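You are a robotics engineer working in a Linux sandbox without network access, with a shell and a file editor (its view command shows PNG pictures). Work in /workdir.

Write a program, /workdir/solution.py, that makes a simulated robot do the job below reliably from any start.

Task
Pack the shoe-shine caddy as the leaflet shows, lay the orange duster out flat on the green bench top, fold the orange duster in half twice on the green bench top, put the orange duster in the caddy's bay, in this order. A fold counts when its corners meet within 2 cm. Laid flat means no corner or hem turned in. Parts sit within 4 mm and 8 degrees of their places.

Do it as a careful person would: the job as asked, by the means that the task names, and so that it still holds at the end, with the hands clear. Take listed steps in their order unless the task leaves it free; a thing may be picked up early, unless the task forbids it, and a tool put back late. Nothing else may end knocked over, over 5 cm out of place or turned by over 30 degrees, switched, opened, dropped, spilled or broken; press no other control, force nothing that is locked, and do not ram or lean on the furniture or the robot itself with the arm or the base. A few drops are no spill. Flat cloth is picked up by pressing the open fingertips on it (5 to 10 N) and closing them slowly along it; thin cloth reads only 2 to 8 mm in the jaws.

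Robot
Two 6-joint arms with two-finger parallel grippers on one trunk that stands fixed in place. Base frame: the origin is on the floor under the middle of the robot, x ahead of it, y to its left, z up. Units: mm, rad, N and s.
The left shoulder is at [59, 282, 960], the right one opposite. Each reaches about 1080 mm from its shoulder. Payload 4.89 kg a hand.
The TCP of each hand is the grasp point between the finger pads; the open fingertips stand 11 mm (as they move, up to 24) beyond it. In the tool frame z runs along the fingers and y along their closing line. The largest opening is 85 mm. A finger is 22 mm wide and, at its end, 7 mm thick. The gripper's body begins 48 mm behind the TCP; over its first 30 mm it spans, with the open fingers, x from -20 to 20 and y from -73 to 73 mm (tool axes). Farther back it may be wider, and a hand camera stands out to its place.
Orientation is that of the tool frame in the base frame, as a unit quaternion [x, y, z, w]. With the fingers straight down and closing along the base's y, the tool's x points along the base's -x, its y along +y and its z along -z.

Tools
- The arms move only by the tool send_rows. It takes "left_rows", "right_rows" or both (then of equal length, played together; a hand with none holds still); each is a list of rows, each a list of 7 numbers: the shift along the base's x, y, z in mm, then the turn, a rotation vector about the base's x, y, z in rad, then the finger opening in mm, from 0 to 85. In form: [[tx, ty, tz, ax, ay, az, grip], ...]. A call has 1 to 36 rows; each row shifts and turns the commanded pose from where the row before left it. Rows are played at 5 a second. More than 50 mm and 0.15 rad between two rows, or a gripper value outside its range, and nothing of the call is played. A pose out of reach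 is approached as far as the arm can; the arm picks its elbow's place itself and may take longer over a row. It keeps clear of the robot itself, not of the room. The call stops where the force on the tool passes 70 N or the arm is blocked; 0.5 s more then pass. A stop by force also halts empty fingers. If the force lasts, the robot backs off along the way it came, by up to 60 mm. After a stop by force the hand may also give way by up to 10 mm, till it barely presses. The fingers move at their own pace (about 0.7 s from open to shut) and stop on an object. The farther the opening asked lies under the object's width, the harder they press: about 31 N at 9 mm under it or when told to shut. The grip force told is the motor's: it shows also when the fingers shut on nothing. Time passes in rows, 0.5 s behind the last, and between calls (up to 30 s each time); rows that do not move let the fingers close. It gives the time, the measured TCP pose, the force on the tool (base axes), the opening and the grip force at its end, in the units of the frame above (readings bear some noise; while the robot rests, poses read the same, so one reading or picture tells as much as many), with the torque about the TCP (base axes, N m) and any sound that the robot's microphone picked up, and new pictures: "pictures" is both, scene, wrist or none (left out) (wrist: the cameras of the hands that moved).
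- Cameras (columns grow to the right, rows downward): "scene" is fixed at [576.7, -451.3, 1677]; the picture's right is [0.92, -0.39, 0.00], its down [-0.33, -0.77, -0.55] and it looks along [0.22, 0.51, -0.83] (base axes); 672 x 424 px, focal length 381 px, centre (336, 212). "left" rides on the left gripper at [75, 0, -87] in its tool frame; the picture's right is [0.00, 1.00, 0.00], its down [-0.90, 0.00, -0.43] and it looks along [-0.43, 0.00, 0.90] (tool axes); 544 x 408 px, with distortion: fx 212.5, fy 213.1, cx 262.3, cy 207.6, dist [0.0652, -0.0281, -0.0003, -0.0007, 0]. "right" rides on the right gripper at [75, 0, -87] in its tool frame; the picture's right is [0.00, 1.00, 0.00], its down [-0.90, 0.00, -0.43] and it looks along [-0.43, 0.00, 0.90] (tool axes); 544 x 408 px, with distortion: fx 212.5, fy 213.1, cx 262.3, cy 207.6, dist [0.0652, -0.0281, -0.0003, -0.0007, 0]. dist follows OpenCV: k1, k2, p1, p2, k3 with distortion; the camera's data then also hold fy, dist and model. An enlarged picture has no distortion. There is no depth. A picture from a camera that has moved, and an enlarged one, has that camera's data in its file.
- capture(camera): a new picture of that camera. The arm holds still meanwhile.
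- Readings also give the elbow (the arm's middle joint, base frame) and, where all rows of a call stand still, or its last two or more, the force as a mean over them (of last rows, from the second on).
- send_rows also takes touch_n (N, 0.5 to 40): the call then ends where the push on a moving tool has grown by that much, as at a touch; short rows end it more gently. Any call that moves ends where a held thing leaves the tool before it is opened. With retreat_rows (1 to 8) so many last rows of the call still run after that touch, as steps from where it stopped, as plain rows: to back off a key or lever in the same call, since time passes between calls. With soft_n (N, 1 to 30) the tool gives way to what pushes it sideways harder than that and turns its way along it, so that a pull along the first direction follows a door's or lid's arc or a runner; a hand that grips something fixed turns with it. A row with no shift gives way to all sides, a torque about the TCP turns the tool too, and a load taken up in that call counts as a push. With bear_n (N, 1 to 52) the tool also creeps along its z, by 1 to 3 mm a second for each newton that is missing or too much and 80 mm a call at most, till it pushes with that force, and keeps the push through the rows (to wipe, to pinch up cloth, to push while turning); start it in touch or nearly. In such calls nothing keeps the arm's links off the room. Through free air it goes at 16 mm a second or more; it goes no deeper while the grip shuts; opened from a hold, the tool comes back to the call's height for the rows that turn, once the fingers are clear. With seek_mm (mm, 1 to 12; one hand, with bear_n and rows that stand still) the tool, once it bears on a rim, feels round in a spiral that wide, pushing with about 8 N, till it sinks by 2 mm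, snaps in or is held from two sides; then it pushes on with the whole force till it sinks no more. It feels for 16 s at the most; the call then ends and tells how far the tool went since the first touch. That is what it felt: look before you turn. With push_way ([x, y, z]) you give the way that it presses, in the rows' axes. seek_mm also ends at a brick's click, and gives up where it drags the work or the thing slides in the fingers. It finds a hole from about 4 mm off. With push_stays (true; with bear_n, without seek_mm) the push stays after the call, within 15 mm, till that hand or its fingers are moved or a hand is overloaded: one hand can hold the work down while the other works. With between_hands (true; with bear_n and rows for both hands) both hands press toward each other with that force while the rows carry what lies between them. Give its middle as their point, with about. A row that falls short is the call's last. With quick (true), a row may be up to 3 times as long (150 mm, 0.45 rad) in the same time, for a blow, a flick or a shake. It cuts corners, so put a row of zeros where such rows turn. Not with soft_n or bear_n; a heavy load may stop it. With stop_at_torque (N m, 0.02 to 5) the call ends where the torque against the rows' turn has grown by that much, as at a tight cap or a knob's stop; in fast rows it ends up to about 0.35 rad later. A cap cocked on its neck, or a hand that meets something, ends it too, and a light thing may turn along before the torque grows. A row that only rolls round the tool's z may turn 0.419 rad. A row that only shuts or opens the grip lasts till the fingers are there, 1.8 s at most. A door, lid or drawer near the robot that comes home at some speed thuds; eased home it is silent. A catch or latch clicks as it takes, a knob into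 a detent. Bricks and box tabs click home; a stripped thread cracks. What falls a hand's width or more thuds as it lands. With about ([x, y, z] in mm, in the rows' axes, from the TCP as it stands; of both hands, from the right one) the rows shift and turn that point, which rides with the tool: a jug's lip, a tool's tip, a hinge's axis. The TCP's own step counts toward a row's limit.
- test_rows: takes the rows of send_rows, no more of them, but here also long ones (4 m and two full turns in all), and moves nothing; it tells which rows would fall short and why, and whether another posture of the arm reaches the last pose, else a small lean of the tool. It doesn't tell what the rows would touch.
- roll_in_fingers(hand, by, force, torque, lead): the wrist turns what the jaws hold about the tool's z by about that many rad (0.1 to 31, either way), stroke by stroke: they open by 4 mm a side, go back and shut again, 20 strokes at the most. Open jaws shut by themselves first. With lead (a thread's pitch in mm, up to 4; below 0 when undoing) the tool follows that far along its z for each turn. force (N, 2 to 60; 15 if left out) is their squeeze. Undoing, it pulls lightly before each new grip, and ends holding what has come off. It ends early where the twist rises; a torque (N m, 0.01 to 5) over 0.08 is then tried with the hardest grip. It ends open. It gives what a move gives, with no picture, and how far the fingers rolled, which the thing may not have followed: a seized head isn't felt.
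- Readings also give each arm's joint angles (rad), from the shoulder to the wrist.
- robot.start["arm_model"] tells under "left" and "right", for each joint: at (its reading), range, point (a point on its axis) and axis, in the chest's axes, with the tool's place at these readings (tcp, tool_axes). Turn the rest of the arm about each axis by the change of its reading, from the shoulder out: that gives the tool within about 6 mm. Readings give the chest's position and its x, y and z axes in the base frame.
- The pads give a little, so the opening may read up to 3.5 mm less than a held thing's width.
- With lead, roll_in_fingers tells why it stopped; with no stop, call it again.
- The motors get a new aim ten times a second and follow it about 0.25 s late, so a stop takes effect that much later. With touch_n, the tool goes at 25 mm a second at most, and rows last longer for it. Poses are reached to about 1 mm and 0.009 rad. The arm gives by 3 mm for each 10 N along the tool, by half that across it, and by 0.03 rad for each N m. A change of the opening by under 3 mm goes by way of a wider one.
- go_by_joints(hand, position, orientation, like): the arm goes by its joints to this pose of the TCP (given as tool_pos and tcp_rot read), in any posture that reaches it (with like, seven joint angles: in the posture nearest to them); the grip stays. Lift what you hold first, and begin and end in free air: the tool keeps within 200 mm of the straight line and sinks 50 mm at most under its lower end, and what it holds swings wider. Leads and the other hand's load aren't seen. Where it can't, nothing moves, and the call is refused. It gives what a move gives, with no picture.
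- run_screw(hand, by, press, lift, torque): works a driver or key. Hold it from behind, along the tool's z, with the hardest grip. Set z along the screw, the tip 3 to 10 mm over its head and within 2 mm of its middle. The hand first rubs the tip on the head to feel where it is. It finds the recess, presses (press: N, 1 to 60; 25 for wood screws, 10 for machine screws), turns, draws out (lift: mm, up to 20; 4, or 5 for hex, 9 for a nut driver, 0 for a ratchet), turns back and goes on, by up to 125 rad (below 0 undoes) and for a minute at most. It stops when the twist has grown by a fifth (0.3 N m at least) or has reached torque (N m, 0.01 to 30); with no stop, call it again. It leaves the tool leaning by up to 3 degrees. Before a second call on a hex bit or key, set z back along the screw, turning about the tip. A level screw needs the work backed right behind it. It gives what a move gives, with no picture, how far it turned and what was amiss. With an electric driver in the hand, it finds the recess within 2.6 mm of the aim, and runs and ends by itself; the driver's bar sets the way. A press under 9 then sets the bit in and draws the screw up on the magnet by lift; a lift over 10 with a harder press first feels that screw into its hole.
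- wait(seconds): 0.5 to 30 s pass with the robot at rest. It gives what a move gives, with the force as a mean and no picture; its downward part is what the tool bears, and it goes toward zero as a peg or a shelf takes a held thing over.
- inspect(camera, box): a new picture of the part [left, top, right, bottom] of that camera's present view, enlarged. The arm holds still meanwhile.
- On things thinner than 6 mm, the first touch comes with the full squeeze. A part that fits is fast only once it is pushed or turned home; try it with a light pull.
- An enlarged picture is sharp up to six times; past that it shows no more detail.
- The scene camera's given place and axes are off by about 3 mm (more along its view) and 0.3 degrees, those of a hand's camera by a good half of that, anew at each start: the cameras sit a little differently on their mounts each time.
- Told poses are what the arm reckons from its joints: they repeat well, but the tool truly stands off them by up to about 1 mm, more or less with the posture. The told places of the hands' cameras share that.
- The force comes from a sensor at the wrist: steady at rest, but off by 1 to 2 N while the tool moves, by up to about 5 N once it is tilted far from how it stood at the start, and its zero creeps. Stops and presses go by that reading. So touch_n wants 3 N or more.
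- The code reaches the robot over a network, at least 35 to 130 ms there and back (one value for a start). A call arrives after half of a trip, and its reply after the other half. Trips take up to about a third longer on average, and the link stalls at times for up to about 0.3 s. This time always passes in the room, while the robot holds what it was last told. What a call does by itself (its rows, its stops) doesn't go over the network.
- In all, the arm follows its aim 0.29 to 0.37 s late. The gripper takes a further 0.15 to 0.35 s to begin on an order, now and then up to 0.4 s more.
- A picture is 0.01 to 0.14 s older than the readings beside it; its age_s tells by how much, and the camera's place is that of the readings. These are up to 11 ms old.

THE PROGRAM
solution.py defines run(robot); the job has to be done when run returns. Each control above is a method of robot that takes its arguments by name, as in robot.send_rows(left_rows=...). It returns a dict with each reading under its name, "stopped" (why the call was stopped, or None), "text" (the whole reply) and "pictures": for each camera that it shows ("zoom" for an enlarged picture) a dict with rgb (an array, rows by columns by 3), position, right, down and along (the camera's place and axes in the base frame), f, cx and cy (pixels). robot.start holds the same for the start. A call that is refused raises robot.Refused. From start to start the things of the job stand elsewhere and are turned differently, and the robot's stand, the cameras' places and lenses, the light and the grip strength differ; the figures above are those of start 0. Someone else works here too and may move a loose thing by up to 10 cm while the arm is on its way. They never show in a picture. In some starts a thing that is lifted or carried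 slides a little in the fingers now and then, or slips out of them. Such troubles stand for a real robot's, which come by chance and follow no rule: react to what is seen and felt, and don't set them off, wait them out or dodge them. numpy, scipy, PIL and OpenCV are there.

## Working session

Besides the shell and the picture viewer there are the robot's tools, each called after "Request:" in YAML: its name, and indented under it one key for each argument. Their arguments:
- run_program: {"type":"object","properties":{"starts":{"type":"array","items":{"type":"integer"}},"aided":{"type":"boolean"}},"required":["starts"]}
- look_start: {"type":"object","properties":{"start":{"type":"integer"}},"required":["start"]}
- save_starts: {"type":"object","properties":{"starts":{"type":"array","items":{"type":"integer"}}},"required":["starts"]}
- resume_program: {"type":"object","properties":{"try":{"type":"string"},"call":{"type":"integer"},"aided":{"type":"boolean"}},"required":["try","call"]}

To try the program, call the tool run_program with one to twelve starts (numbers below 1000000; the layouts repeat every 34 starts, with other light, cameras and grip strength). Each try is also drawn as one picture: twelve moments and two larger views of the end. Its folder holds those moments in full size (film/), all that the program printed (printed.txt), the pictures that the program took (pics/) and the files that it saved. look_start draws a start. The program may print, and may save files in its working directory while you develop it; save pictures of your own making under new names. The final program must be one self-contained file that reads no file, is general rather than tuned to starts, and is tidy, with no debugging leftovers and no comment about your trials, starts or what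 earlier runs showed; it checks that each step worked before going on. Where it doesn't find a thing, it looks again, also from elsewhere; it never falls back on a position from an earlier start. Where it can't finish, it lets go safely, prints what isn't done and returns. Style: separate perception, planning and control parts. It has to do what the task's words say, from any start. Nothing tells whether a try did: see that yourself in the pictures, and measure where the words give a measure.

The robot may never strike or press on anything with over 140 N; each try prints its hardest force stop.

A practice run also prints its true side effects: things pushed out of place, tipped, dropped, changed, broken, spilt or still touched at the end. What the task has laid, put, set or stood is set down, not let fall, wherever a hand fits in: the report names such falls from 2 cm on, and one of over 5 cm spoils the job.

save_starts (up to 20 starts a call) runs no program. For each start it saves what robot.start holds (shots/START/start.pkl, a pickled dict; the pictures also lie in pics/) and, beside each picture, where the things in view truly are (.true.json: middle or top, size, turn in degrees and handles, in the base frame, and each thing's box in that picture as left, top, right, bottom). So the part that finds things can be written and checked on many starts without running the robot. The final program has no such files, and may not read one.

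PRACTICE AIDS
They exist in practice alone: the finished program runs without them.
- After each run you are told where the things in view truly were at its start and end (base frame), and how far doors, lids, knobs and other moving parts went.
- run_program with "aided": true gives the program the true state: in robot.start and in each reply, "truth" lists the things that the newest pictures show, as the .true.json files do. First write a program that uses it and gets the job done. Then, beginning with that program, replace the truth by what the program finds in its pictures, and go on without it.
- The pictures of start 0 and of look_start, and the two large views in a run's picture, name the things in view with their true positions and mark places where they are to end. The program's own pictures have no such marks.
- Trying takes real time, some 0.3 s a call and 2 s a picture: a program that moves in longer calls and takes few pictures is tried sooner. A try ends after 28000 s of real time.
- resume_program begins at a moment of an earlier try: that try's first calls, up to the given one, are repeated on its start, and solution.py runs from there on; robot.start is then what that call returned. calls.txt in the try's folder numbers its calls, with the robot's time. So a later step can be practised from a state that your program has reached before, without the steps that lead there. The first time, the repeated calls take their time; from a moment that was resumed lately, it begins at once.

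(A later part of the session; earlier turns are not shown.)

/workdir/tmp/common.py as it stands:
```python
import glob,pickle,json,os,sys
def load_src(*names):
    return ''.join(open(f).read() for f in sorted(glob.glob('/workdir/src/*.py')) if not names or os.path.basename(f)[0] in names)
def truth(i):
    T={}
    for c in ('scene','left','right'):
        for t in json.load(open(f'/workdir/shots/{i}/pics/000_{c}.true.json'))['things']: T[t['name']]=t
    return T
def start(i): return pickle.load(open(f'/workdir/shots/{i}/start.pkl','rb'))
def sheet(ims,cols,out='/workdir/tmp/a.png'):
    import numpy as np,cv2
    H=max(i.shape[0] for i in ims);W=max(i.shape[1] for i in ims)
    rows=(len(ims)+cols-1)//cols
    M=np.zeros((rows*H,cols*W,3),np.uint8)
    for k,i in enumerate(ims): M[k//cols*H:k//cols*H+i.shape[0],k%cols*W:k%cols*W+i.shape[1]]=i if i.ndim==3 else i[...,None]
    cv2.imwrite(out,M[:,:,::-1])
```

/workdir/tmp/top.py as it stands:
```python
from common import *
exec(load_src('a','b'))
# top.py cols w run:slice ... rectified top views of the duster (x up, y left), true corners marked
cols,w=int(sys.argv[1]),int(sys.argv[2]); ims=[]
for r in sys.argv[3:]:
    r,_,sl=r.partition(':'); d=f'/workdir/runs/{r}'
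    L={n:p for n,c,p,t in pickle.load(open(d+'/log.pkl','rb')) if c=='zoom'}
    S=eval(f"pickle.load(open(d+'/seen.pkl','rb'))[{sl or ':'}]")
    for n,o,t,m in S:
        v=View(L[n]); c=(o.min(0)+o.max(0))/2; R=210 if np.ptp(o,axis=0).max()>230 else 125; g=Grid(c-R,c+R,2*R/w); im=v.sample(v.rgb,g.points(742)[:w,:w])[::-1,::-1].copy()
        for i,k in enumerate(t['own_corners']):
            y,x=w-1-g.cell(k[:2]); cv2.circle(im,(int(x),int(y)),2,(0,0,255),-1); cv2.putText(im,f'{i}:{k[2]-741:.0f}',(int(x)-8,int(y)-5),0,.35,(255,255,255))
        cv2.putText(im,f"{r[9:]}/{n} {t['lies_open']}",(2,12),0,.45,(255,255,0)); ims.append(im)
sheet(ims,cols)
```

```bash
cd /workdir && for s in 2 4 11 7; do echo "== $s"; cat runs/064_start$s/dev.txt | cut -c1-150; done; cd tmp; python3 top.py 6 220 064_start2 064_start4 064_start11
```

```text
== 2
{'unpinch': False} {'lean': 0.2, 'force': 4.0}
[22] seen 0.39/0.37 3:0.8 2:0.4 -:0.2 -:0.1 
[30] pinched l:3 r:1 w2.4 g20 w3.2 g20
[39] seen 0.50/0.48 0:0.8 -:0.2 -:0.2 3:0.1 
[50] pinched l:3 r:0 w2.8 g7 w2.4 g8
[59] seen 1.01/0.98 in 14 true [-15, 4, -18, -20] z [18, 0, 0, 15] 
    wipe 140deg [14] [('r', 1)]
[76] seen 0.99/0.96 in 12 true [-15, 3, -7, -16] z [17, 0, 0, 18] 
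[87] pinched l:2 r:1 w2.8 g9 w2.4 g14
[98] seen 1.01/0.98 in 8 true [-12, 2, -2, -3] z [0, 16, 12, 0] 
    wipe -44deg [8] [('l', 1)]
[115] seen 0.96/0.92 in 13 true [-22, -1, -4, -9] z [0, 16, 12, 0] 
[125] pinched l:3 r:0 w2.8 g16 w2.8 g8
[136] seen 1.01/0.97 in 17 true [-37, -17, -18, 0] z [16, 0, 0, 18] 
    wipe -44deg [17] [('l', 1)]
      call 151 send_rows stopped in row 5 (left hand): the held thing left the tool; the commanded p
duster: stopped in row 5 (left hand): the held thing left the tool; the commanded pose is now the measured one; looking again
[156] seen 0.33/0.33 3:0.3 -:0.3 0:0.2 1:0.1 
[166] pinched l:3 r:0 w2.4 g20 w2.4 g20
[175] seen 0.63/0.61 2:0.6 -:0.3 -:0.2 1:0.2 
[182] pinched l:3 r:- w2.8 g13 w5.2 g14
[191] seen 0.73/0.71 2:0.7 -:0.7 0:0.1 1:0.1 
[202] pinched l:2 r:1 w2.4 g13 w2.8 g10
[215] seen 0.94/0.91 2:0.9 0:0.6 3:0.2 -:0.1 
[225] pinched l:3 r:0 w2.8 g10 w14.0 g13
duster: it is not in the jaws; looking again
GAVE UP the duster does not lie flat
real 1168.0641150474548
== 4
{'unpinch': False} {'lean': 0.0, 'force': 4.0}
[22] seen 0.30/0.3 0:0.8 3:0.4 -:0.4 -:0.2 
[31] pinched l:0 r:- w2.9 g21 w2.9 g22
[40] seen 0.42/0.41 0:0.3 -:0.2 3:0.1 2:0.1 
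[47] pinched l:0 r:3 w2.3 g27 w2.3 g20
[56] seen 0.50/0.49 2:0.9 -:0.9 -:0.1 0:0.1 
[63] pinched l:- r:2 w4.0 g32 w2.3 g30
[74] seen 0.75/0.73 2:0.8 -:0.8 1:0.7 
[81] pinched l:1 r:2 w2.3 g32 w2.3 g32
[92] seen 1.03/1.0 in 18 true [-2, 5, -18, -17] z [1, 14, 11, 0] 
    wipe -45deg [18] [('l', 1)]
[109] seen 0.76/0.74 1:0.9 2:0.9 0:0.7 3:0.2 
[116] pinched l:1 r:2 w2.3 g31 w2.3 g30
[127] seen 0.99/0.97 in 11 true [-6, -5, -1, 0] z [0, 0, 0, 0] 
    wipe -179deg [5, 11] [('r', 2)]
[151] seen 0.98/0.95 in 8 true [-4, -10, -10, -2] z [0, 0, 0, 0] 
FLAT
[158] pinched l:- r:- w2.3 g24 w2.3 g23
[164] seen 0.52/0.5 [267, 133, 270, 135, 296, 305] top 764.0 
FOLD1 [-6, -8, 3] [30, 22, 5]
[170] pinched l:- w4.0 g26
[171] lifted l w3.6
[177] seen 0.51/0.48 [272, 118, 276, 129, 301, 300] top 764.0 
FOLD1 [-6, -7, 3] [26, 26, 12]
[183] pinched l:- w4.0 g32
[184] lifted l w4.0
[190] seen 0.49/0.47 [268, 125, 263, 118, 296, 288] top 763.0 
FOLD1 [4, -3, 2] [32, 23, 10]
[196] pinched l:- w7.9 g31
[197] lifted l w6.5
[203] seen 0.26/0.26 [135, 135, 129, 122, 184, 184] top 778.0 
FOLD2 SPREAD 49 xy 45 [[-3, -1, 1], [-32, 32, 19], [12, 32, 20]]
[210] pinched l:0 w3.6 g26
[212] laid l w3.2
[218] seen 0.14/0.29 -:0.4 -:0.3 -:0.1 -:0.1 
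STOWED SPREAD 214 xy 214 [[8, 8, 0], [24, -20, 23], [-179, 47, 25]] wall -18 turn 8
[232] seen 0.18/0.31 -:0.7 -:0.2 -:0.1 -:0.1 
PAT SPREAD 222 xy 221 [[5, 9, 0], [25, -30, 6], [-185, 41, 26]]
duster: it is not folded neatly; looking again
GAVE UP the duster is not folded in the bay
real 1180.2337880134583
== 11
{'unpinch': True} {'lean': 0.2, 'force': 4.0}
[22] seen 0.33/0.33 3:0.7 2:0.6 -:0.1 0:0.1 
[32] pinched l:3 r:2 w2.0 g12 w2.0 g10
[45] seen 0.71/0.72 0:0.9 1:0.7 2:0.4 3:0.1 
[52] pinched l:0 r:1 w2.9 g14 w2.3 g26
[63] seen 0.88/0.87 in 35 true [3, -76, -4, -55] z [6, 4, 0, 16] 
    wipe 173deg [31, 32, 35, 46] [('r', 4)]
      call 91 send_rows stopped in row 3 (right hand): the held thing left the tool; the commanded 
[94] seen 0.87/0.86 in 34 true [-28, -11, -11, -28] z [0, 10, 0, 15] 
[104] pinched l:3 r:2 w2.9 g10 w2.0 g25
[117] seen 1.00/0.98 in 8 true [7, 0, -8, -1] z [0, 0, 10, 2] 
    wipe 133deg [8] [('r', 1)]
[135] seen 0.40/0.4 0:0.6 -:0.4 1:0.2 -:0.1 
[143] pinched l:- w3.2 g26
[149] seen 0.39/0.38 -:0.3 3:0.3 -:0.2 -:0.2 
[159] pinched l:3 r:- w2.9 g10 w4.4 g9
[170] seen 0.48/0.48 0:0.8 -:0.4 3:0.1 3:0.1 
[179] pinched l:0 r:- w2.9 g12 w4.4 g16
[194] seen 0.88/0.86 in 33 true [-58, -65, -8, -62] z [5, 1, 0, 20] 
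    wipe 177deg [29, 31, 33, 51] [('r', 4)]
      call 222 send_rows stopped in row 17 (left hand): the force on the tool passed its limit at 74
[230] seen 0.86/0.87 2:0.8 0:0.6 3:0.2 -:0.2 
      call 240 send_rows stopped in row 4 (left hand): the held thing left the tool; the commanded p
[240] pinched l:3 r:2 w0.0 g21 w2.9 g9
duster: it is not in the jaws; looking again
[247] seen 0.83/0.85 0:0.7 2:0.7 -:0.3 3:0.2 
[257] pinched l:3 r:2 w2.9 g12 w2.3 g9
      call 258 send_rows stopped in row 10 (left hand): the held thing left the tool; the commanded 
duster: it is not in the jaws; looking again
[267] seen 0.30/0.3 -:0.8 0:0.5 2:0.1 -:0.0 
[277] pinched l:0 r:2 w2.0 g26 w7.2 g10
      call 278 send_rows stopped in row 6 (left hand): the held thing left the tool; the commanded p
duster: it is not in the jaws; looking again
GAVE UP the duster does not lie flat
real 1375.0488858222961
== 7
{'unpinch': True} {'lean': 0.2, 'force': 4.0}
[22] seen 0.30/0.3 3:0.6 -:0.3 -:0.1 0:0.1 
[29] pinched l:3 r:0 w2.3 g43 w4.3 g42
[40] seen 0.47/0.46 2:0.9 3:0.1 -:0.1 1:0.1 
[51] pinched l:2 r:- w2.3 g22 w8.2 g4
[68] seen 0.93/0.91 in 22 true [-66, -41, -2, -7] z [13, 19, 4, 0] 
    wipe -143deg [22] [('l', 1)]
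[84] seen 0.94/0.92 in 29 true [-35, -15, -3, -4] z [13, 23, 4, 0] 
[91] pinched l:3 r:0 w2.3 g40 w2.3 g40
[102] seen 0.89/0.87 in 32 true [-89, -16, -49, 6] z [3, 0, 7, 4] 
    wipe -180deg [29, 32, 31, 47] [('r', 4)]
      call 130 send_rows stopped in row 3 (right hand): the held thing left the tool; the commanded 
[135] seen 0.96/0.94 in 18 true [-29, -20, -2, -3] z [6, 0, 7, 8] 
[142] pinched l:2 r:1 w2.3 g32 w2.3 g20
[153] seen 0.82/0.8 in 54 true [-104, -5, -81, 6] z [0, 2, 27, 0] 
    wipe 174deg [46, 51, 54, 61] [('r', 4)]
[186] seen 0.66/0.66 2:0.9 0:0.6 -:0.2 -:0.2 
[193] pinched l:2 r:3 w2.3 g32 w2.3 g32
      call 194 send_rows stopped in row 12 (left hand): the held thing left the tool; the commanded 
duster: it is not in the jaws; looking again
[198] seen 0.29/0.3 3:0.4 2:0.2 2:0.2 0:0.0 
[207] pinched l:2 r:3 w2.3 g32 w2.3 g30
      call 208 send_rows stopped in row 14 (left hand): the held thing left the tool; the commanded 
duster: it is not in the jaws; looking again
[217] seen 0.34/0.33 1:0.4 -:0.2 -:0.2 -:0.2 
[225] pinched l:1 r:- w2.3 g35 w3.3 g28
      call 226 send_rows stopped in row 7 (left hand): the held thing left the tool; the commanded p
duster: it is not in the jaws; looking again
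[235] seen 0.21/0.2 -:0.2 2:0.1 -:0.1 3:0.1 
[241] pinched l:- w4.3 g43
      call 242 send_rows stopped in row 9 (left hand): the held thing left the tool; the commanded p
duster: it is not in the jaws; looking again
[245] seen 0.23/0.24 -:0.3 1:0.2 2:0.1 0:0.1 
[252] pinched l:- w2.3 g43
      call 253 send_rows stopped in row 10 (left hand): the held thing left the tool; the commanded 
duster: it is not in the jaws; looking again
GAVE UP the duster does not lie flat
real 1261.5428218841553
```

View /workdir/tmp/a.png

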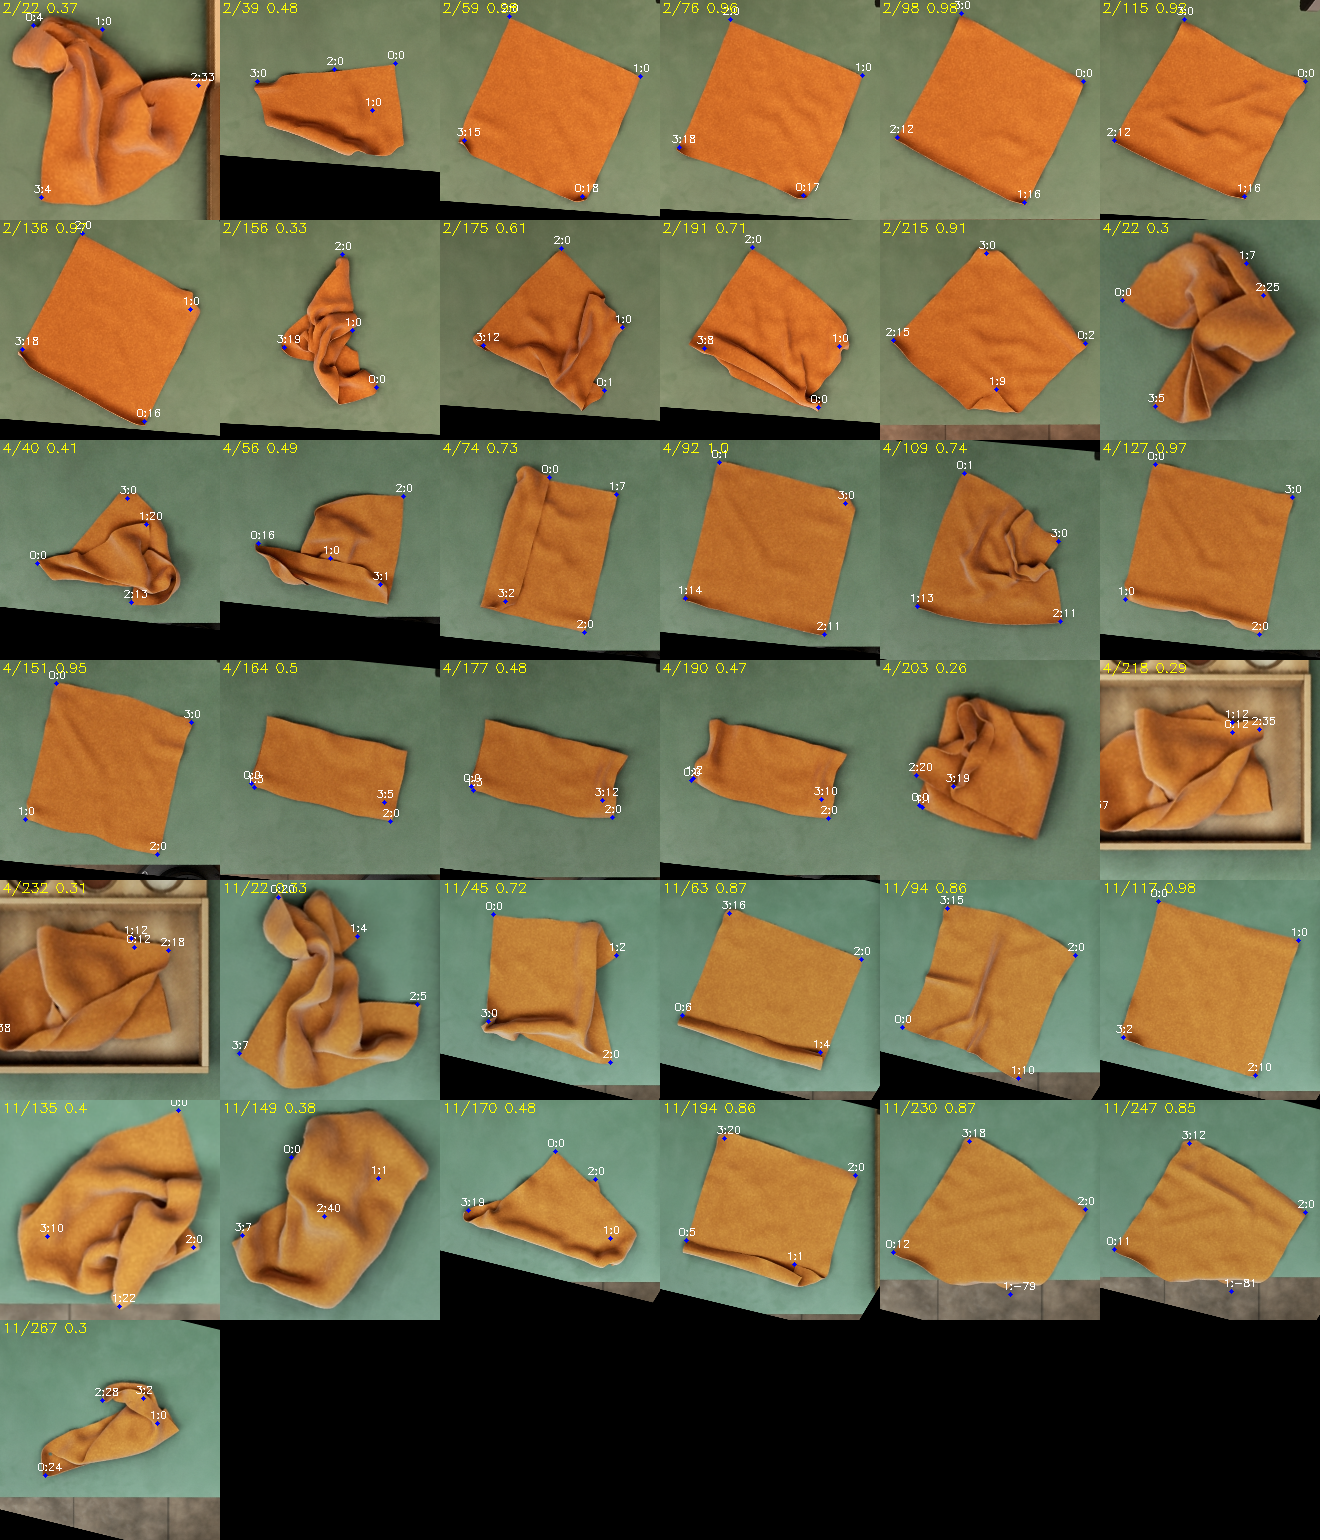

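```bash
cd /workdir/tmp; python3 hi.py 064_start2 138 156; echo; python3 hi.py 064_start7 187 256 | grep -v "^[0-9]* [0-9.]*s [0-9]* .*w85"; echo; grep -n "def smooth" -A28 src_before_pipeline/j_cloth.py; grep -n "def plan_stroke" -A25 src_before_pipeline/f_cloth_plan.py
```

```text
138 5.3s 22  |r z832.1 F[-2, -1, -2] w3.6>3 g0 
139 0.9s 1  |l z791.3 F[0, -1, 1] w2.4>3 g0 
140 1.6s 3 {'touch_n': 8} |l z768.8 F[0, -1, 1] w2.4>3 g0 
141 1.6s 4 {'bear_n': 5} |l z765.9 F[0, -1, 4] w2.0>3 g0 
142 1.6s 4 {'bear_n': 5} |l z765.9 F[-1, -1, 5] w2.0>3 g0 
143 1.8s 4 {'bear_n': 14, 'push_stays': True} |l z765.5 F[-2, 2, 13] w2.4>3 g0 
144 1.0s 1  |r z791.4 F[-2, -1, -2] w3.6>3 g0 
145 1.6s 3 {'touch_n': 4} |r z770.2 F[-2, -1, -2] w3.6>3 g0 
146 1.5s 4 {'bear_n': 4.0} |r z767.0 F[-3, -4, 7] w3.2>3 g0 
147 2.4s 8 {'bear_n': 4.0} |r z765.1 F[-4, 7, 4] w5.6>3 g2 
148 1.6s 1  |r z789.0 F[-3, 3, -2] w2.4>3 g0 
149 1.5s 4  |r z856.9 F[-5, 7, -6] w3.2>3 g0 
150 1.6s 4  |l z828.3 F[0, -2, 0] w2.0>3 g0 
151 2.5s 19  |r z886.4 F[-2, -1, -1] w84.8>85 g0 in row 5 (left hand): the held thing left the tool; 
152 1.7s 2  |l z828.1 F[0, -1, 0] w40.4>40 g0 |r z887.3 F[-2, -1, -2] w40.4>40 g0 
153 1.6s 4  |l z908.1 F[0, 0, 1] w40.4>40 g0 
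154 4.8s 20  |r z1079.2 F[0, 0, 0] w85.2>85 g0 
155 1.7s 5  |l z1072.2 F[0, 0, 0] w85.2>85 g0 

187 4.7s 13  |l z829.8 F[1, 0, 0] w43.9>44 g0 
188 6.0s 25  |r z832.0 F[0, 0, 0] w44.6>44 g0 
189 1.5s 1  |l z789.9 F[0, 0, 0] w36.0>36 g0 |r z791.0 F[0, 0, 0] w44.6>44 g0 
190 1.6s 3 {'touch_n': 10} |l z767.0 F[1, 0, 0] w36.0>36 g0 |r z769.1 F[0, 0, 0] w44.6>44 g0 
191 1.5s 4 {'bear_n': 7.0} |l z764.4 F[-1, 0, 6] w36.3>36 g1 |r z764.8 F[-1, -1, 8] w44.6>44 g2 
192 2.4s 8 {'bear_n': 7.0} |l z765.5 F[0, 1, 6] w7.6>9 g0 |r z767.2 F[0, -3, 6] w7.6>9 g0 
193 1.3s 1  |l z765.5 F[1, 0, 6] w2.3>0 g32 |r z767.3 F[0, -1, 7] w2.3>0 g32 
194 2.9s 22  |l z1023.0 F[0, 0, -1] w0.0>0 g13 |r z1008.8 F[0, -1, 0] w0.0>0 g14 in row 12 (left hand): the held thing left the tool;
195 1.7s 2  |l z1024.0 F[0, 0, 0] w39.9>40 g0 |r z1008.2 F[0, -1, 0] w39.9>40 g0 
199 3.9s 10  |l z828.4 F[0, 0, 0] w43.9>44 g0 
200 5.6s 24  |r z831.0 F[0, 0, -1] w44.6>44 g0 
201 1.0s 1  |l z788.4 F[0, -1, 0] w43.9>44 g0 |r z788.9 F[0, 0, 0] w44.6>44 g0 
202 1.6s 3 {'touch_n': 10} |l z767.6 F[0, 0, 0] w43.9>44 g0 |r z767.5 F[0, 0, 0] w44.6>44 g0 
203 1.5s 4 {'bear_n': 7.0} |l z765.1 F[-1, 0, 7] w43.9>44 g1 |r z763.4 F[-1, -1, 8] w44.9>44 g2 
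204 1.5s 4 {'bear_n': 7.0} |l z765.2 F[0, 0, 6] w43.9>44 g1 |r z763.4 F[-1, -1, 8] w44.9>44 g2 
205 2.7s 10 {'bear_n': 7.0} |l z767.9 F[0, 2, 7] w7.6>9 g4 |r z765.5 F[0, -1, 6] w7.6>9 g0 
206 5.6s 1  |l z767.9 F[0, 2, 7] w7.6>0 g5 |r z766.0 F[0, -2, 7] w2.3>0 g30 
207 2.2s 4  |l z768.7 F[0, 0, 4] w2.3>0 g32 |r z766.1 F[-1, -1, 4] w2.3>0 g30 
208 3.2s 22  |l z1055.5 F[1, 0, 0] w0.0>0 g13 |r z1030.5 F[-8, 4, -12] w2.0>0 g29 in row 14 (left hand): the held thing left the tool;
209 1.7s 2  |l z1055.3 F[0, -1, -1] w39.9>40 g0 
210 1.5s 4  |l z1114.9 F[0, 0, 0] w39.9>40 g0 
212 3.1s 12  |r z786.4 F[-1, -1, 0] w2.0>0 g28 
213 1.7s 2  |l z1120.3 F[0, 0, -1] w39.9>40 g0 |r z786.4 F[0, -1, 0] w39.9>40 g0 
214 1.5s 4  |r z865.8 F[0, -1, -1] w39.9>40 g0 
218 3.6s 10  |l z830.6 F[0, 0, 0] w54.1>54 g0 
219 5.8s 25  |r z827.0 F[0, 0, 0] w54.5>54 g0 
220 1.5s 1  |l z789.9 F[1, 0, 0] w36.0>36 g0 |r z787.0 F[0, 0, 0] w54.5>54 g0 
221 1.6s 3 {'touch_n': 10} |l z767.5 F[0, -1, 0] w36.0>36 g0 |r z765.9 F[0, 0, 0] w54.5>54 g0 
222 1.5s 4 {'bear_n': 7.0} |l z764.5 F[-1, 0, 9] w36.3>36 g1 |r z762.1 F[0, -1, 6] w54.8>54 g1 
223 1.5s 4 {'bear_n': 7.0} |l z764.5 F[-1, 0, 8] w36.3>36 g1 |r z762.0 F[0, 0, 6] w54.8>54 g1 
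224 2.3s 8 {'bear_n': 7.0} |l z765.6 F[1, 2, 8] w7.3>9 g0 |r z766.7 F[-2, -3, 8] w8.2>9 g1 
225 1.5s 1  |l z765.5 F[1, -1, 3] w2.3>0 g35 |r z766.8 F[0, -2, 8] w3.3>0 g28 
226 1.9s 23  |l z904.0 F[1, 0, -2] w0.0>0 g17 |r z893.6 F[1, 0, -2] w2.0>0 g22 in row 7 (left hand): the held thing left the tool; 
227 1.7s 2  |l z905.2 F[0, 0, 0] w39.9>40 g0 
228 1.5s 4  |l z965.6 F[0, 0, -1] w39.9>40 g0 
230 2.5s 9  |r z777.1 F[0, -1, 0] w2.0>0 g22 
231 1.7s 2  |l z1119.3 F[0, 0, 0] w40.3>40 g0 |r z777.3 F[0, -1, -1] w39.9>40 g0 
232 1.5s 4  |r z856.8 F[0, -1, -1] w39.9>40 g0 
236 4.1s 11  |l z827.7 F[0, 0, 0] w50.2>50 g0 
237 0.9s 1  |l z788.3 F[0, -1, 1] w50.2>50 g0 
238 1.6s 3 {'touch_n': 10} |l z766.3 F[0, 0, 1] w50.5>50 g0 
239 1.5s 4 {'bear_n': 7.0} |l z763.3 F[0, 1, 7] w50.5>50 g1 
240 3.8s 12 {'bear_n': 7.0} |l z766.7 F[0, 3, 5] w11.6>9 g15 
241 2.1s 1  |l z766.9 F[0, 1, 5] w4.3>0 g43 
242 2.3s 32  |l z973.7 F[2, 0, -1] w0.0>0 g34 in row 9 (left hand): the held thing left the tool; 
243 1.9s 2  |l z974.5 F[0, 0, -1] w39.9>40 g0 |r z1121.1 F[0, 0, 0] w39.9>40 g0 
244 1.5s 4  |l z1072.2 F[0, 0, -1] w84.8>85 g0 
246 5.4s 17  |l z827.9 F[1, 0, 0] w50.2>50 g0 
247 0.9s 1  |l z787.9 F[0, 0, 0] w50.2>50 g0 
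248 1.6s 3 {'touch_n': 10} |l z767.0 F[0, 0, 2] w50.2>50 g1 
249 1.5s 4 {'bear_n': 7.0} |l z766.1 F[-1, 0, 7] w50.2>50 g1 
250 3.1s 12 {'bear_n': 7.0} |l z769.4 F[2, -2, 7] w8.9>9 g4 
251 5.7s 1  |l z769.4 F[2, -2, 6] w8.9>0 g4 
252 2.2s 4  |l z769.5 F[1, 0, 5] w2.3>0 g43 
253 2.5s 29  |l z990.6 F[0, 0, 0] w0.0>0 g35 in row 10 (left hand): the held thing left the tool;
254 1.7s 2  |l z990.5 F[0, 0, 0] w39.9>40 g0 |r z1121.0 F[0, 0, -1] w39.9>40 g0 

79:    def smooth(self, edge, way):
80-        handling = plan_stroke(self.arms, self.scene, edge, way)
81-        if handling:
82-            hand, = handling.grips
83-            self.set_fingertips(handling)
84-            self.slide_jaws(handling.pinches, STROKE[1], 8)
85-            self.place.rise(hand, 70)
86-
87-    def pat(self, hand, spots, z, force=12.0):
88-        """Press the cloth down with shut fingers, at one spot after the other."""
89-        hands, yaw = self.hands, self.hands.pose(hand).yaw
90-        for pose in filter(None, (fingers_at(self.arms[hand], at(spot, z), yaw) for spot in spots)):
91-            hands.move({hand: [pose.moved(45 * UP), pose.moved(22 * UP)]}, opening={hand: 8.0}, step=25)
92-            hands.move({hand: [pose.moved(-8 * UP)]}, step=8, touch_n=force)
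93-            hands.move({hand: [hands.pose(hand).moved(45 * UP)]}, step=25)
94-
95-    def check_hold(self, hands):
96-        if min(self.hands.width(hand) for hand in hands) < 0.8:
97-            raise Trouble("the duster is not in the jaws")
98-
99-    def carry(self, paths, step=35):
100-        self.place.follow(paths, step=step, rest=2)
101-        self.check_hold(paths)
102-
103-    def release(self, ways, sweep, opening=28.0):
104-        """Open the jaws and sweep on, so that the hindmost finger unrolls what was pinched."""
105-        self.hands.work_jaws({hand: [opening] * 2 for hand in ways})
106-        paths = {}
107-        for hand, way in ways.items():
--
177:    def smooth_out(self, duster):
178-        """Wipe out the hems and corners that are turned in on top, the near ones first."""
179-        tried = []
180-        while duster.open and len(tried) < 8:
181-            flaws = [flaw for flaw in duster.flaws if flaw.depth > self.FLAT
182-                     and all(flaw.way @ old.way < 0.9 or flaw.depth < old.depth - 3 for old in tried)]
183-            if not flaws:
184-                break
185-            flaw = max(flaws, key=lambda flaw: flaw.depth - 4 * flaw.way @ heading(self.site.yaw))
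186-            tried.append(flaw)
187-            note("flaw", None, flaw, self.site)
188-            for rim, depth in flaw.spots:
189-                self.smooth(rim - max(2 * depth - 45, 0) * flaw.way, flaw.way)
190-            duster = self.look(duster.middle)
191-        return duster
192-
193-    def move_over(self, duster, chance):
194-        """Take the duster up by some spot of its edge, and draw it out over the site."""
195-        outline = duster.outline
196-        for i in chance.integers(len(outline), size=30):
197-            pinch = Pinch(outline[i], left_of(unit(outline[(i + 12) % len(outline)] - outline[i - 12])), 50.0)
198-            if handling := plan_move(self.arms, self.scene, self.site, pinch):
199-                self.take(handling)
200-                self.carry(handling.paths)
201-                self.release({hand: -heading(self.site.yaw) for hand in handling.grips}, 0)
202-                return
203-        raise Trouble("the duster can't be taken up")
204-
205-    def flatten(self):
242:def plan_stroke(arms, scene, edge, outward):
243-    """One fingertip holds the duster down while the other smooths it out and over its edge, aslant if need be."""
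244-    shut, wide = STROKE
245-
246-    def handling(hand, way):
247-        pinch = Pinch(edge - (wide - shut - 4) * way, -way, shut, force=STYLE["force"], step=STYLE["bias"])
248-        return best_handling(arms, scene, {hand: pinch}, lambda grips: {
249-            hand: [grips[hand].moved(at((wide - shut) / 2 * way, fingertip(wide) - fingertip(shut)))]}, wide)
250-
251-    handlings = (easiest(handling(hand, turn2(slant) @ outward) for hand in HANDS) for slant in (0, 0.4, -0.4, 0.8, -0.8))
252-    return next(filter(None, handlings), None)
253-
254-
255-def easiest(handlings):
256-    return min(filter(None, handlings), key=lambda handling: handling.cost, default=None)
257-
258-
259-def plan_first_fold(arms, scene, duster):
260-    """Both hands lift the duster by its middle line till the halves hang, and draw it out doubled."""
261-    stations = ((0, 50, 0), (-40, 110, 0), (-100, 145, 0), (-45, 105, 0.2), (20, 48, 0.4), (68, 12, 0.6))
262-
263-    def handling(line, ends):
264-        way = left_of(line)
265-        pinches = {hand: Pinch(spot, way, 38.0, 19.0, even=True) for hand, spot in ends.items()}
266-        return best_handling(arms, scene, pinches, lambda grips: {
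267-            hand: [fingers_at(arms[hand], at(ends[hand] + ahead * way, CLOTH_Z + height), grip.yaw, lean=-pitch * way)
```

```bash
cd /workdir; for s in 3 6 9 10; do echo "== $s"; cat runs/064_start$s/dev.txt | cut -c1-130 | head -42; done; cd tmp; python3 top.py 7 190 064_start7:-7: 064_start3:3: 064_start6:2: 064_start9:2:
```

```text
== 3
{'unpinch': True} {'lean': 0.2, 'force': 4.0}
[24] seen 0.28/0.28 3:0.7 -:0.3 -:0.2 -:0.1 
[31] pinched l:3 r:- w2.0 g14 w4.0 g22
[44] seen 0.88/0.85 2:0.8 3:0.5 0:0.2 -:0.2 
[52] pinched l:3 r:2 w2.3 g20 w2.3 g34
[73] seen 0.81/0.8 in 51 true [-2, -97, -9, -59] z [8, 7, 0, 2] 
    wipe 172deg [35, 41, 51, 47] [('r', 4)]
[107] seen 0.94/0.93 in 21 true [-6, -10, -10, -6] z [9, 5, 3, 11] 
[115] pinched l:0 r:1 w2.3 g25 w1.6 g33
[126] seen 1.02/1.0 in 3 true [-2, 4, 3, 6] z [3, 1, 0, 0] 
FLAT
[136] pinched r:- l:- w2.0 g34 w2.3 g11
[142] seen 0.50/0.5 [278, 137, 270, 125, 307, 300] top 758.0 
FOLD1 [36, -3, 0] [3, -7, 0]
[148] pinched l:- w11.5 g33
[149] lifted l w4.0
[155] seen 0.47/0.47 [272, 113, 262, 132, 299, 289] top 762.0 
FOLD1 [41, -5, 0] [2, -7, 0]
[161] pinched l:- w13.7 g21
[162] lifted l w10.8
[168] seen 0.28/0.29 -:0.4 -:0.2 2:0.2 -:0.1 
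duster: it is not folded neatly; looking again
GAVE UP the duster is not folded in the bay
real 830.8993666172028
== 6
{'unpinch': False} {'lean': 0.2, 'force': 4.0}
[22] seen 0.27/0.26 [125, 151, 153, 111, 190, 189] top 816.0 
[30] pinched l:3 r:- w3.5 g22 w7.7 g28
[43] seen 0.28/0.28 0:0.5 3:0.3 -:0.2 -:0.1 
[53] pinched l:3 r:0 w2.4 g14 w2.1 g6
[64] seen 0.69/0.67 1:0.8 0:0.6 3:0.2 -:0.1 
[71] pinched l:1 r:0 w2.4 g18 w2.4 g16
[80] seen 1.01/0.97 in 9 true [1, -3, -29, -18] z [10, 19, 0, 0] 
    wipe -46deg [9] [('l', 1)]
[97] seen 0.98/0.94 in 5 true [2, -3, -41, -18] z [8, 19, 0, 4] 
FLAT
[104] pinched l:- r:- w2.4 g14 w2.4 g15
[110] seen 0.52/0.49 [130, 267, 135, 276, 300, 304] top 762.0 
FOLD1 [-2, 10, 13] [32, 31, 8]
[117] pinched r:- w3.1 g30
[118] lifted r w3.1
[125] seen 0.48/0.47 [130, 260, 130, 259, 292, 289] top 761.0 
FOLD1 [-1, 9, 15] [14, 25, 13]
[131] pinched l:- w7.3 g14
[132] lifted l w4.5
[138] seen 0.48/0.46 [131, 260, 121, 262, 290, 290] top 761.0 
FOLD1 [0, 10, 14] [11, 30, 13]
[144] pinched l:- w3.5 g30
[145] lifted l w3.5
[151] seen 0.46/0.44 1:0.8 0:0.4 -:0.4 -:0.3 
duster: it is not folded neatly; looking again
GAVE UP the duster is not folded in the bay
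real 837.3342397212982
== 9
{'unpinch': True} {'lean': 0.0, 'force': 4.0}
[26] seen 0.28/0.29 3:0.5 0:0.2 -:0.1 -:0.1 
[35] pinched l:0 r:- w1.6 g13 w2.4 g15
[48] seen 0.36/0.35 -:0.2 0:0.2 -:0.1 -:0.1 
[55] pinched l:- r:- w2.4 g20 w2.9 g24
[70] seen 0.42/0.42 -:0.8 0:0.5 -:0.3 -:0.3 
[77] pinched l:- r:0 w2.9 g16 w2.4 g25
[90] seen 0.58/0.57 -:0.6 1:0.6 -:0.4 -:0.4 
[97] pinched l:- r:1 w3.6 g22 w2.4 g22
[112] seen 0.92/0.88 in 33 true [3, -111, -44, -3] z [0, 14, 7, 15] 
    wipe 92deg [28, 72] [('r', 2)]
[134] seen 0.85/0.84 in 62 true [-96, -22, -19, -2] z [0, 1, 0, 16] 
    wipe 178deg [11, 21, 62, 70] [('r', 1), ('r', 1)]
[168] seen 0.97/0.94 in 8 true [4, -21, -17, -2] z [0, 11, 0, 16] 
FLAT
[178] pinched l:- r:- w2.4 g19 w2.4 g18
[184] seen 0.52/0.5 -:0.6 0:0.3 2:0.3 -:0.2 
duster: it is not folded neatly; looking again
GAVE UP the duster is not folded in the bay
real 919.6809506416321
== 10
{'unpinch': False} {'lean': 0.2, 'force': 4.0}
[22] seen 0.35/0.34 3:0.8 2:0.4 1:0.1 -:0.1 
[29] pinched l:3 r:2 w2.6 g33 w2.6 g25
[40] seen 0.92/0.9 in 19 true [6, -45, -8, 4] z [0, 2, 5, 0] 
[47] pinched l:0 r:1 w2.6 g33 w2.6 g22
[56] seen 0.91/0.89 in 31 true [3, -51, 4, -51] z [2, 3, 6, 9] 
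    wipe 179deg [26, 29, 31, 28] [('r', 4)]
[88] seen 0.93/0.91 in 16 true [-17, -9, -6, 3] z [0, 12, 3, 10] 
[99] pinched l:3 r:2 w1.9 g9 w2.6 g33
[110] seen 0.95/0.94 in 16 true [6, -36, 3, -26] z [0, 0, 10, 0] 
[118] pinched l:0 r:1 w11.2 g33 w10.9 g30
[137] seen 0.84/0.83 in 47 true [-9, -58, 4, -48] z [2, 11, 2, 3] 
    wipe 180deg [43, 47, 47, 49] [('r', 4)]
      call 166 send_rows stopped in row 4 (left hand): the held thing left the tool; the commanded p
[172] seen 0.85/0.83 in 44 true [-32, -31, -7, -19] z [0, 11, 5, 3] 
    wipe 88deg [69, 31, 44, 54] [('r', 4)]
[204] seen 0.96/0.94 in 14 true [-5, -12, -6, 1] z [0, 12, 4, 3] 
[211] pinched l:3 r:2 w2.6 g31 w2.6 g24
      call 212 send_rows stopped in row 8 (left hand): the held thing left the tool; the commanded p
duster: it is not in the jaws; looking again
[221] seen 0.40/0.38 0:0.8 1:0.6 -:0.4 -:0.2 
[232] pinched l:0 r:1 w2.6 g12 w0.0 g10
duster: it is not in the jaws; looking again
[239] seen 0.39/0.37 0:0.6 1:0.5 -:0.3 -:0.1 
[246] pinched l:0 r:- w1.9 g30 w2.6 g25
      call 247 send_rows stopped in row 8 (left hand): the held thing left the tool; the commanded p
duster: it is not in the jaws; looking again
[251] seen 0.45/0.43 0:0.9 1:0.5 -:0.2 -:0.1 
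[259] pinched l:0 r:1 w2.6 g22 w2.6 g26
      call 260 send_rows stopped in row 7 (left hand): the held thing left the tool; the commanded p
duster: it is not in the jaws; looking again
[269] seen 0.37/0.36 0:0.8 -:0.3 -:0.1 1:0.1 
[275] pinched l:- w3.5 g33
      call 276 send_rows stopped in row 10 (left hand): the held thing left the tool; the commanded 
duster: it is not in the jaws; looking again
GAVE UP the duster does not lie flat
real 1279.321140050888
```

View /workdir/tmp/a.png

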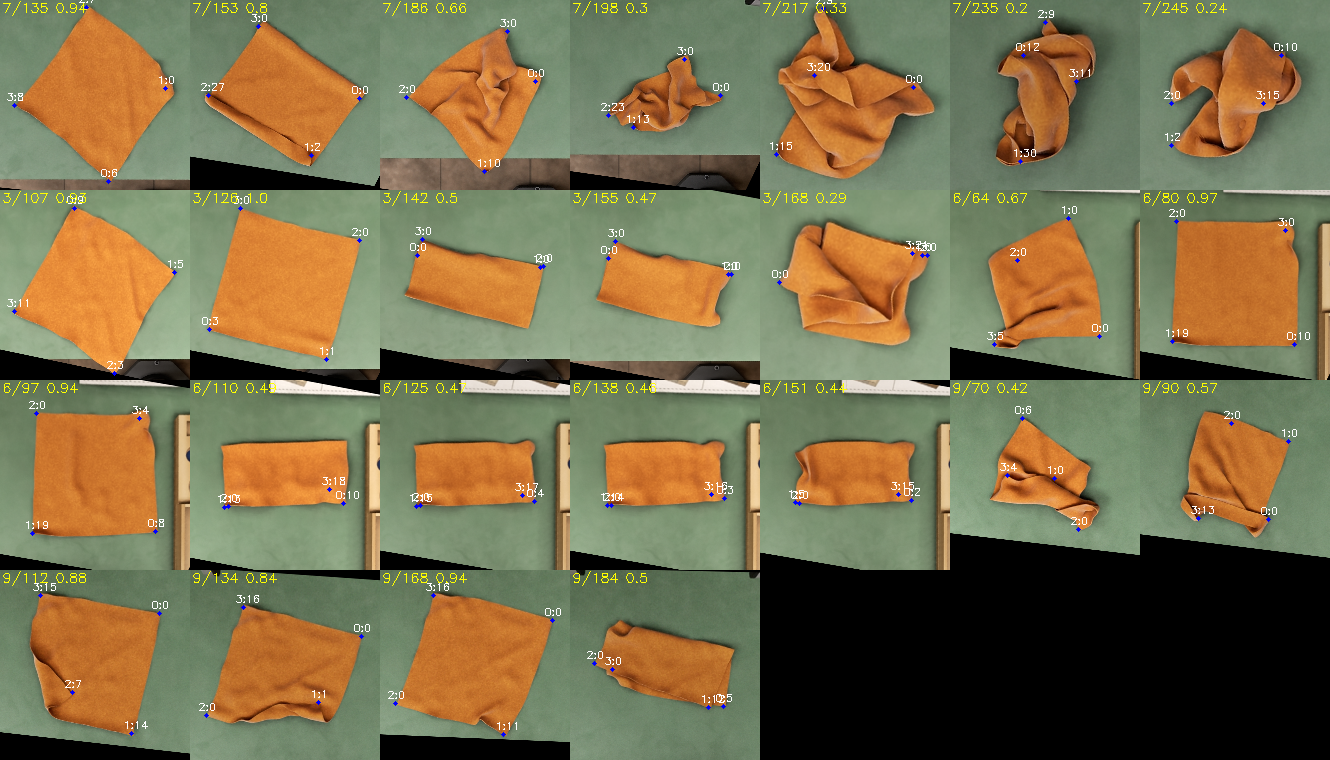

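```bash
cd /workdir; cp -r src tmp/src_before_strokes; grep -n "STYLE\b.*=\|STROKE *=" tmp/src_before_pipeline/*.py runs/062_start6/solution.py | cut -c1-220; grep -n "def vary" -A4 runs/062_start6/solution.py; cat src/e_plan.py | sed -n 1,175p
```

```text
tmp/src_before_pipeline/f_cloth_plan.py:157:STYLE = dict(diagonal=False, sweep=25.0, bias=0.0, force=5.0)
tmp/src_before_pipeline/f_cloth_plan.py:239:STROKE = (8.0, 78.0)  # the opening before and after
tmp/src_before_pipeline/f_cloth_plan.py:247:        pinch = Pinch(edge - (wide - shut - 4) * way, -way, shut, force=STYLE["force"], step=STYLE["bias"])
runs/062_start6/solution.py:1498:STYLE = dict(diagonal=False, sweep=25.0, bias=0.0, force=5.0)
runs/062_start6/solution.py:1580:STROKE = (8.0, 78.0)  # the opening before and after
runs/062_start6/solution.py:1588:        pinch = Pinch(edge - (wide - shut - 4) * way, -way, shut, force=STYLE["force"], step=STYLE["bias"])
runs/062_start6/solution.py:2408:    GOON=True; STYLE.update(diagonal=bool(START%2),sweep=[0.,25.][START//2%2],bias=[0,-.8,-.4][START%3],force=5.); print(STYLE)
2406:def vary():
2407-    global VARY,GOON
2408-    GOON=True; STYLE.update(diagonal=bool(START%2),sweep=[0.,25.][START//2%2],bias=[0,-.8,-.4][START%3],force=5.); print(STYLE)
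2409-def cloth(place): Folder(place).flatten()
2410-def run(robot):


# ======================================================================================
# Planning: clearance, looks, ways and grasps
# ======================================================================================

LINK_RADII = (66.0, 54.0, 56.0, 48.0)


def skin(piece, spacing):
    """Points over a prism's surface."""
    halves = (piece.half_length, piece.half_width)
    xs, ys, zs = [np.linspace(a, b, 2 + int((b - a) / spacing)) for a, b in
                  [(-half, half) for half in halves] + [(piece.low, piece.high)]]
    points = np.stack(np.meshgrid(xs, ys, zs), -1).reshape(-1, 3)
    outer = np.any(np.abs(points[:, :2]) >= halves, 1) | np.isin(points[:, 2], (piece.low, piece.high))
    points = points[outer]
    if piece.rounding == piece.half_length:
        radius = np.maximum(np.linalg.norm(points[:, :2], axis=1, keepdims=True), piece.rounding)
        points[:, :2] *= piece.rounding / radius
    return points + at(piece.middle, 0)


@lru_cache
def hand_skin(width):
    fingers = finger_pieces(width)
    return np.vstack([skin(piece, 8) for piece in fingers[:4]]
                     + [skin(piece, 18) for piece in (*fingers[4:], *WRIST_PIECES)])


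def gaps_to(arm, pose, width, obstacles, load=None):
    """The gap, up to 40 mm, between each obstacle and the hand, its load or the arm.
    The arm's radii hold a margin already, so its gaps count threefold."""
    if not arm.reaches(pose):
        return np.full(len(obstacles), -np.inf)
    hand = hand_skin(round(width))
    hand = out_of(pose.frame, hand if load is None else np.vstack([hand, load]))
    joints = arm.solve(pose)[1][1:]
    points = np.vstack([hand, np.linspace(joints[:-1], joints[1:], 8).reshape(-1, 3)])
    radii = np.r_[np.zeros(len(hand)), np.tile(LINK_RADII, 8)]
    weights = np.where(radii > 0, 3.0, 1.0)
    gaps = np.full(len(obstacles), 40.0)
    for i, (frame, piece) in enumerate(obstacles):
        low = points[:, 2] - radii < frame[2, 3] + piece.high + 40
        if low.any():
            gaps[i] = ((piece.distance(into(frame, points[low])) - radii[low]) * weights[low]).min(initial=40.0)
    return gaps


def clearance(arm, pose, width, obstacles, load=None):
    return gaps_to(arm, pose, width, obstacles, load).min()


def parked_pose(arm, scene):
    """Where a hand waits on its own side: drawn back, or stretched out to keep the elbow low."""
    poses = [Pose(at(arm.base[:2] + (ahead, inward * arm.side), z))
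             for ahead, inward, z in ((330, -60, 1120), (400, 40, 1080), (780, -20, 990), (480, 190, 1020))]
    return next((pose for pose in poses if clearance(arm, pose, 85, scene.room() + scene.leaflet) > 30), poses[-1])


def arm_pieces(arm, pose):
    """An arm with its hand, as obstacles for the other one."""
    upright = pose.frame @ FINGERS_DOWN
    pieces = [(upright, piece) for piece in HAND_BULK]
    places = arm.solve(pose)[1]
    for a, b, radius in zip(places, places[1:], (LINK_RADII[0], *LINK_RADII)):
        tilt = unit(np.cross(UP, b - a)) * np.arccos(unit(b - a)[2])
        pieces.append((frame_at(a, turn=tilt), Prism.disc(radius, -radius / 2, np.linalg.norm(b - a) + radius / 2)))
    return pieces


def obstacles_for(arms, scene, hand, but=None, other_at=None):
    """All that a hand has to keep clear of while the other one is at a pose, or parked."""
    arm = arms[other(hand)]
    return scene.things(but) + scene.room() + [TRUNK] + arm_pieces(arm, other_at or parked_pose(arm, scene))


def hover(arm, pose):
    """The pose from which the hand goes straight down to this one, or None."""
    return next((above for above in (pose.moved(rise * UP) for rise in (65, 45, 30)) if arm.reaches(above)), None)


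def strain(arm, pose):
    """A cost for standing near the end of the arm's reach or of the wrist's roll."""
    joints = arm.solve(pose)[0]
    return 20 * max(0.6 - joints[2], 0) + 2 * max(abs(joints[5]) - 2.2, 0) + 10 * max(0.5 - np.sin(joints[4]), 0)


def wound(arm, pose):
    """The pose with its yaw counted so that the wrist's roll is within its range."""
    pan = angle_of(pose.pos - arm.base)
    return replace(pose, yaw=pan + wrap(pose.yaw - pan + 0.25 * arm.side) - 0.25 * arm.side)


def look_poses(arm, target, distance, obstacles, turn=0.0):
    """Poses from which the hand's camera sees a point, the steepest views first."""
    outward = unit((target - arm.base)[:2])
    for lean in sorted(np.arange(-0.6, 1.3, 0.06), key=abs):
        pose = Pose(np.zeros(3), angle_of(outward) + turn, lean * outward)
        pose = pose.moved(target - pose.rot @ (CAMERA_IN_TOOL + distance * unit((-0.06, 0, 1))))
        if clearance(arm, pose, 85, obstacles) > 25 and strain(arm, pose) < 4:
            yield wound(arm, pose)


def stations(start, way):
    """Closely spaced poses along a way."""
    for a, b in zip([start, *way], way):
        count = 1 + int(max(np.linalg.norm(b.pos - a.pos) / 25, a.turn_to(b) / 0.15))
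        yield from (a.toward(b, (i + 1) / count) for i in range(count))


def way_is_clear(arm, start, way, width, obstacles, load=None, margin=12.0):
    """Whether a way keeps the margin from each obstacle, or at least the gap that its ends have."""
    first, last = (gaps_to(arm, end, width, obstacles, load) for end in (start, way[-1]))
    needed = np.minimum(np.minimum(first, last) - 1, margin) if arm.reaches(start) else np.minimum(last - 1, 5)
    return all((gaps_to(arm, pose, width, obstacles, load) > needed).all() for pose in stations(start, way))


def hub_pose(arm, start, goal, inward=0.0):
    """A pose in free air between two others, half-way out from the shoulder."""
    middle = start.toward(goal, 0.5)
    out = turn2(inward * arm.side) @ unit((middle.pos - arm.base)[:2])
    return Pose(at(arm.base[:2] + 540 * out, 1050), middle.yaw)


def ways_between(arm, start, goal):
    """Ways for the empty hand, the simple ones first."""
    highest = max(start.pos[2], goal.pos[2])
    if min(start.pos[2], goal.pos[2]) > BENCH_Z + 150:
        yield [goal]
    for z in (highest, highest + 60, highest + 160):
        yield [start.at_height(z), goal.at_height(z), goal]
    for inward, rise in itertools.product((0.0, 0.3), (80.0, 0.0)):
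        for hubs in ([(start, goal)], [(start, start), (goal, goal)]):
            yield [start.moved(rise * UP), *(hub_pose(arm, *ends, inward) for ends in hubs),
                   goal.moved(rise * UP), goal]
    chance = np.random.default_rng(0)
    for _ in range(300):
        poses = [start.toward(goal, share) for share in np.sort(chance.random(chance.integers(1, 3)))]
        yield [Pose(at(pose.pos[:2] + chance.normal(0, 130, 2), chance.uniform(900, 1120)),
                    pose.yaw + chance.normal(0, 0.3), pose.lean * chance.random()) for pose in poses] + [goal]


def plan_way(arm, start, goal, width, obstacles):
    """Poses that lead the empty hand to the goal; the simplest clear way, or None."""
    return next((way for way in ways_between(arm, start, goal)
                 if way_is_clear(arm, start, way, width, obstacles, margin=20)), None)


def plan_carry(arm, start, goal, width, obstacles, load):
    """Poses that carry a load to the goal, keeping it upright and no higher than needed; or None."""
    def level(z, pull):
        leans = [turn2(-pose.yaw) @ pose.lean for pose in (start, goal)]
        for share in np.linspace(0, 1, 5 + int(abs(goal.yaw - start.yaw) / 0.3)):
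            pose = start.toward(goal, share)
            xy = pose.pos[:2] + pull * np.sin(np.pi * share) * unit((arm.base - pose.pos)[:2])
            pose = Pose(at(xy, z), pose.yaw, turn2(pose.yaw) @ (leans[0] + share * (leans[1] - leans[0])))
            if 0 < share < 1 or arm.reaches(pose):
                yield pose

    lowest = max(start.pos[2], goal.pos[2])
    for rise, pull in itertools.product((0, 20, 45, 90), (0, 80, -80, 180)):
        way = [*level(lowest + rise, pull), goal]
        if way_is_clear(arm, start, way, width, obstacles, load):
            return way
    return None


@dataclass(frozen=True)
class Grasp:
    """How a hand holds an upright part: the jaws close level, the fingers lean along them by pitch."""
    hand: str
    kind: Kind
    pitch: float
    grip: float
```

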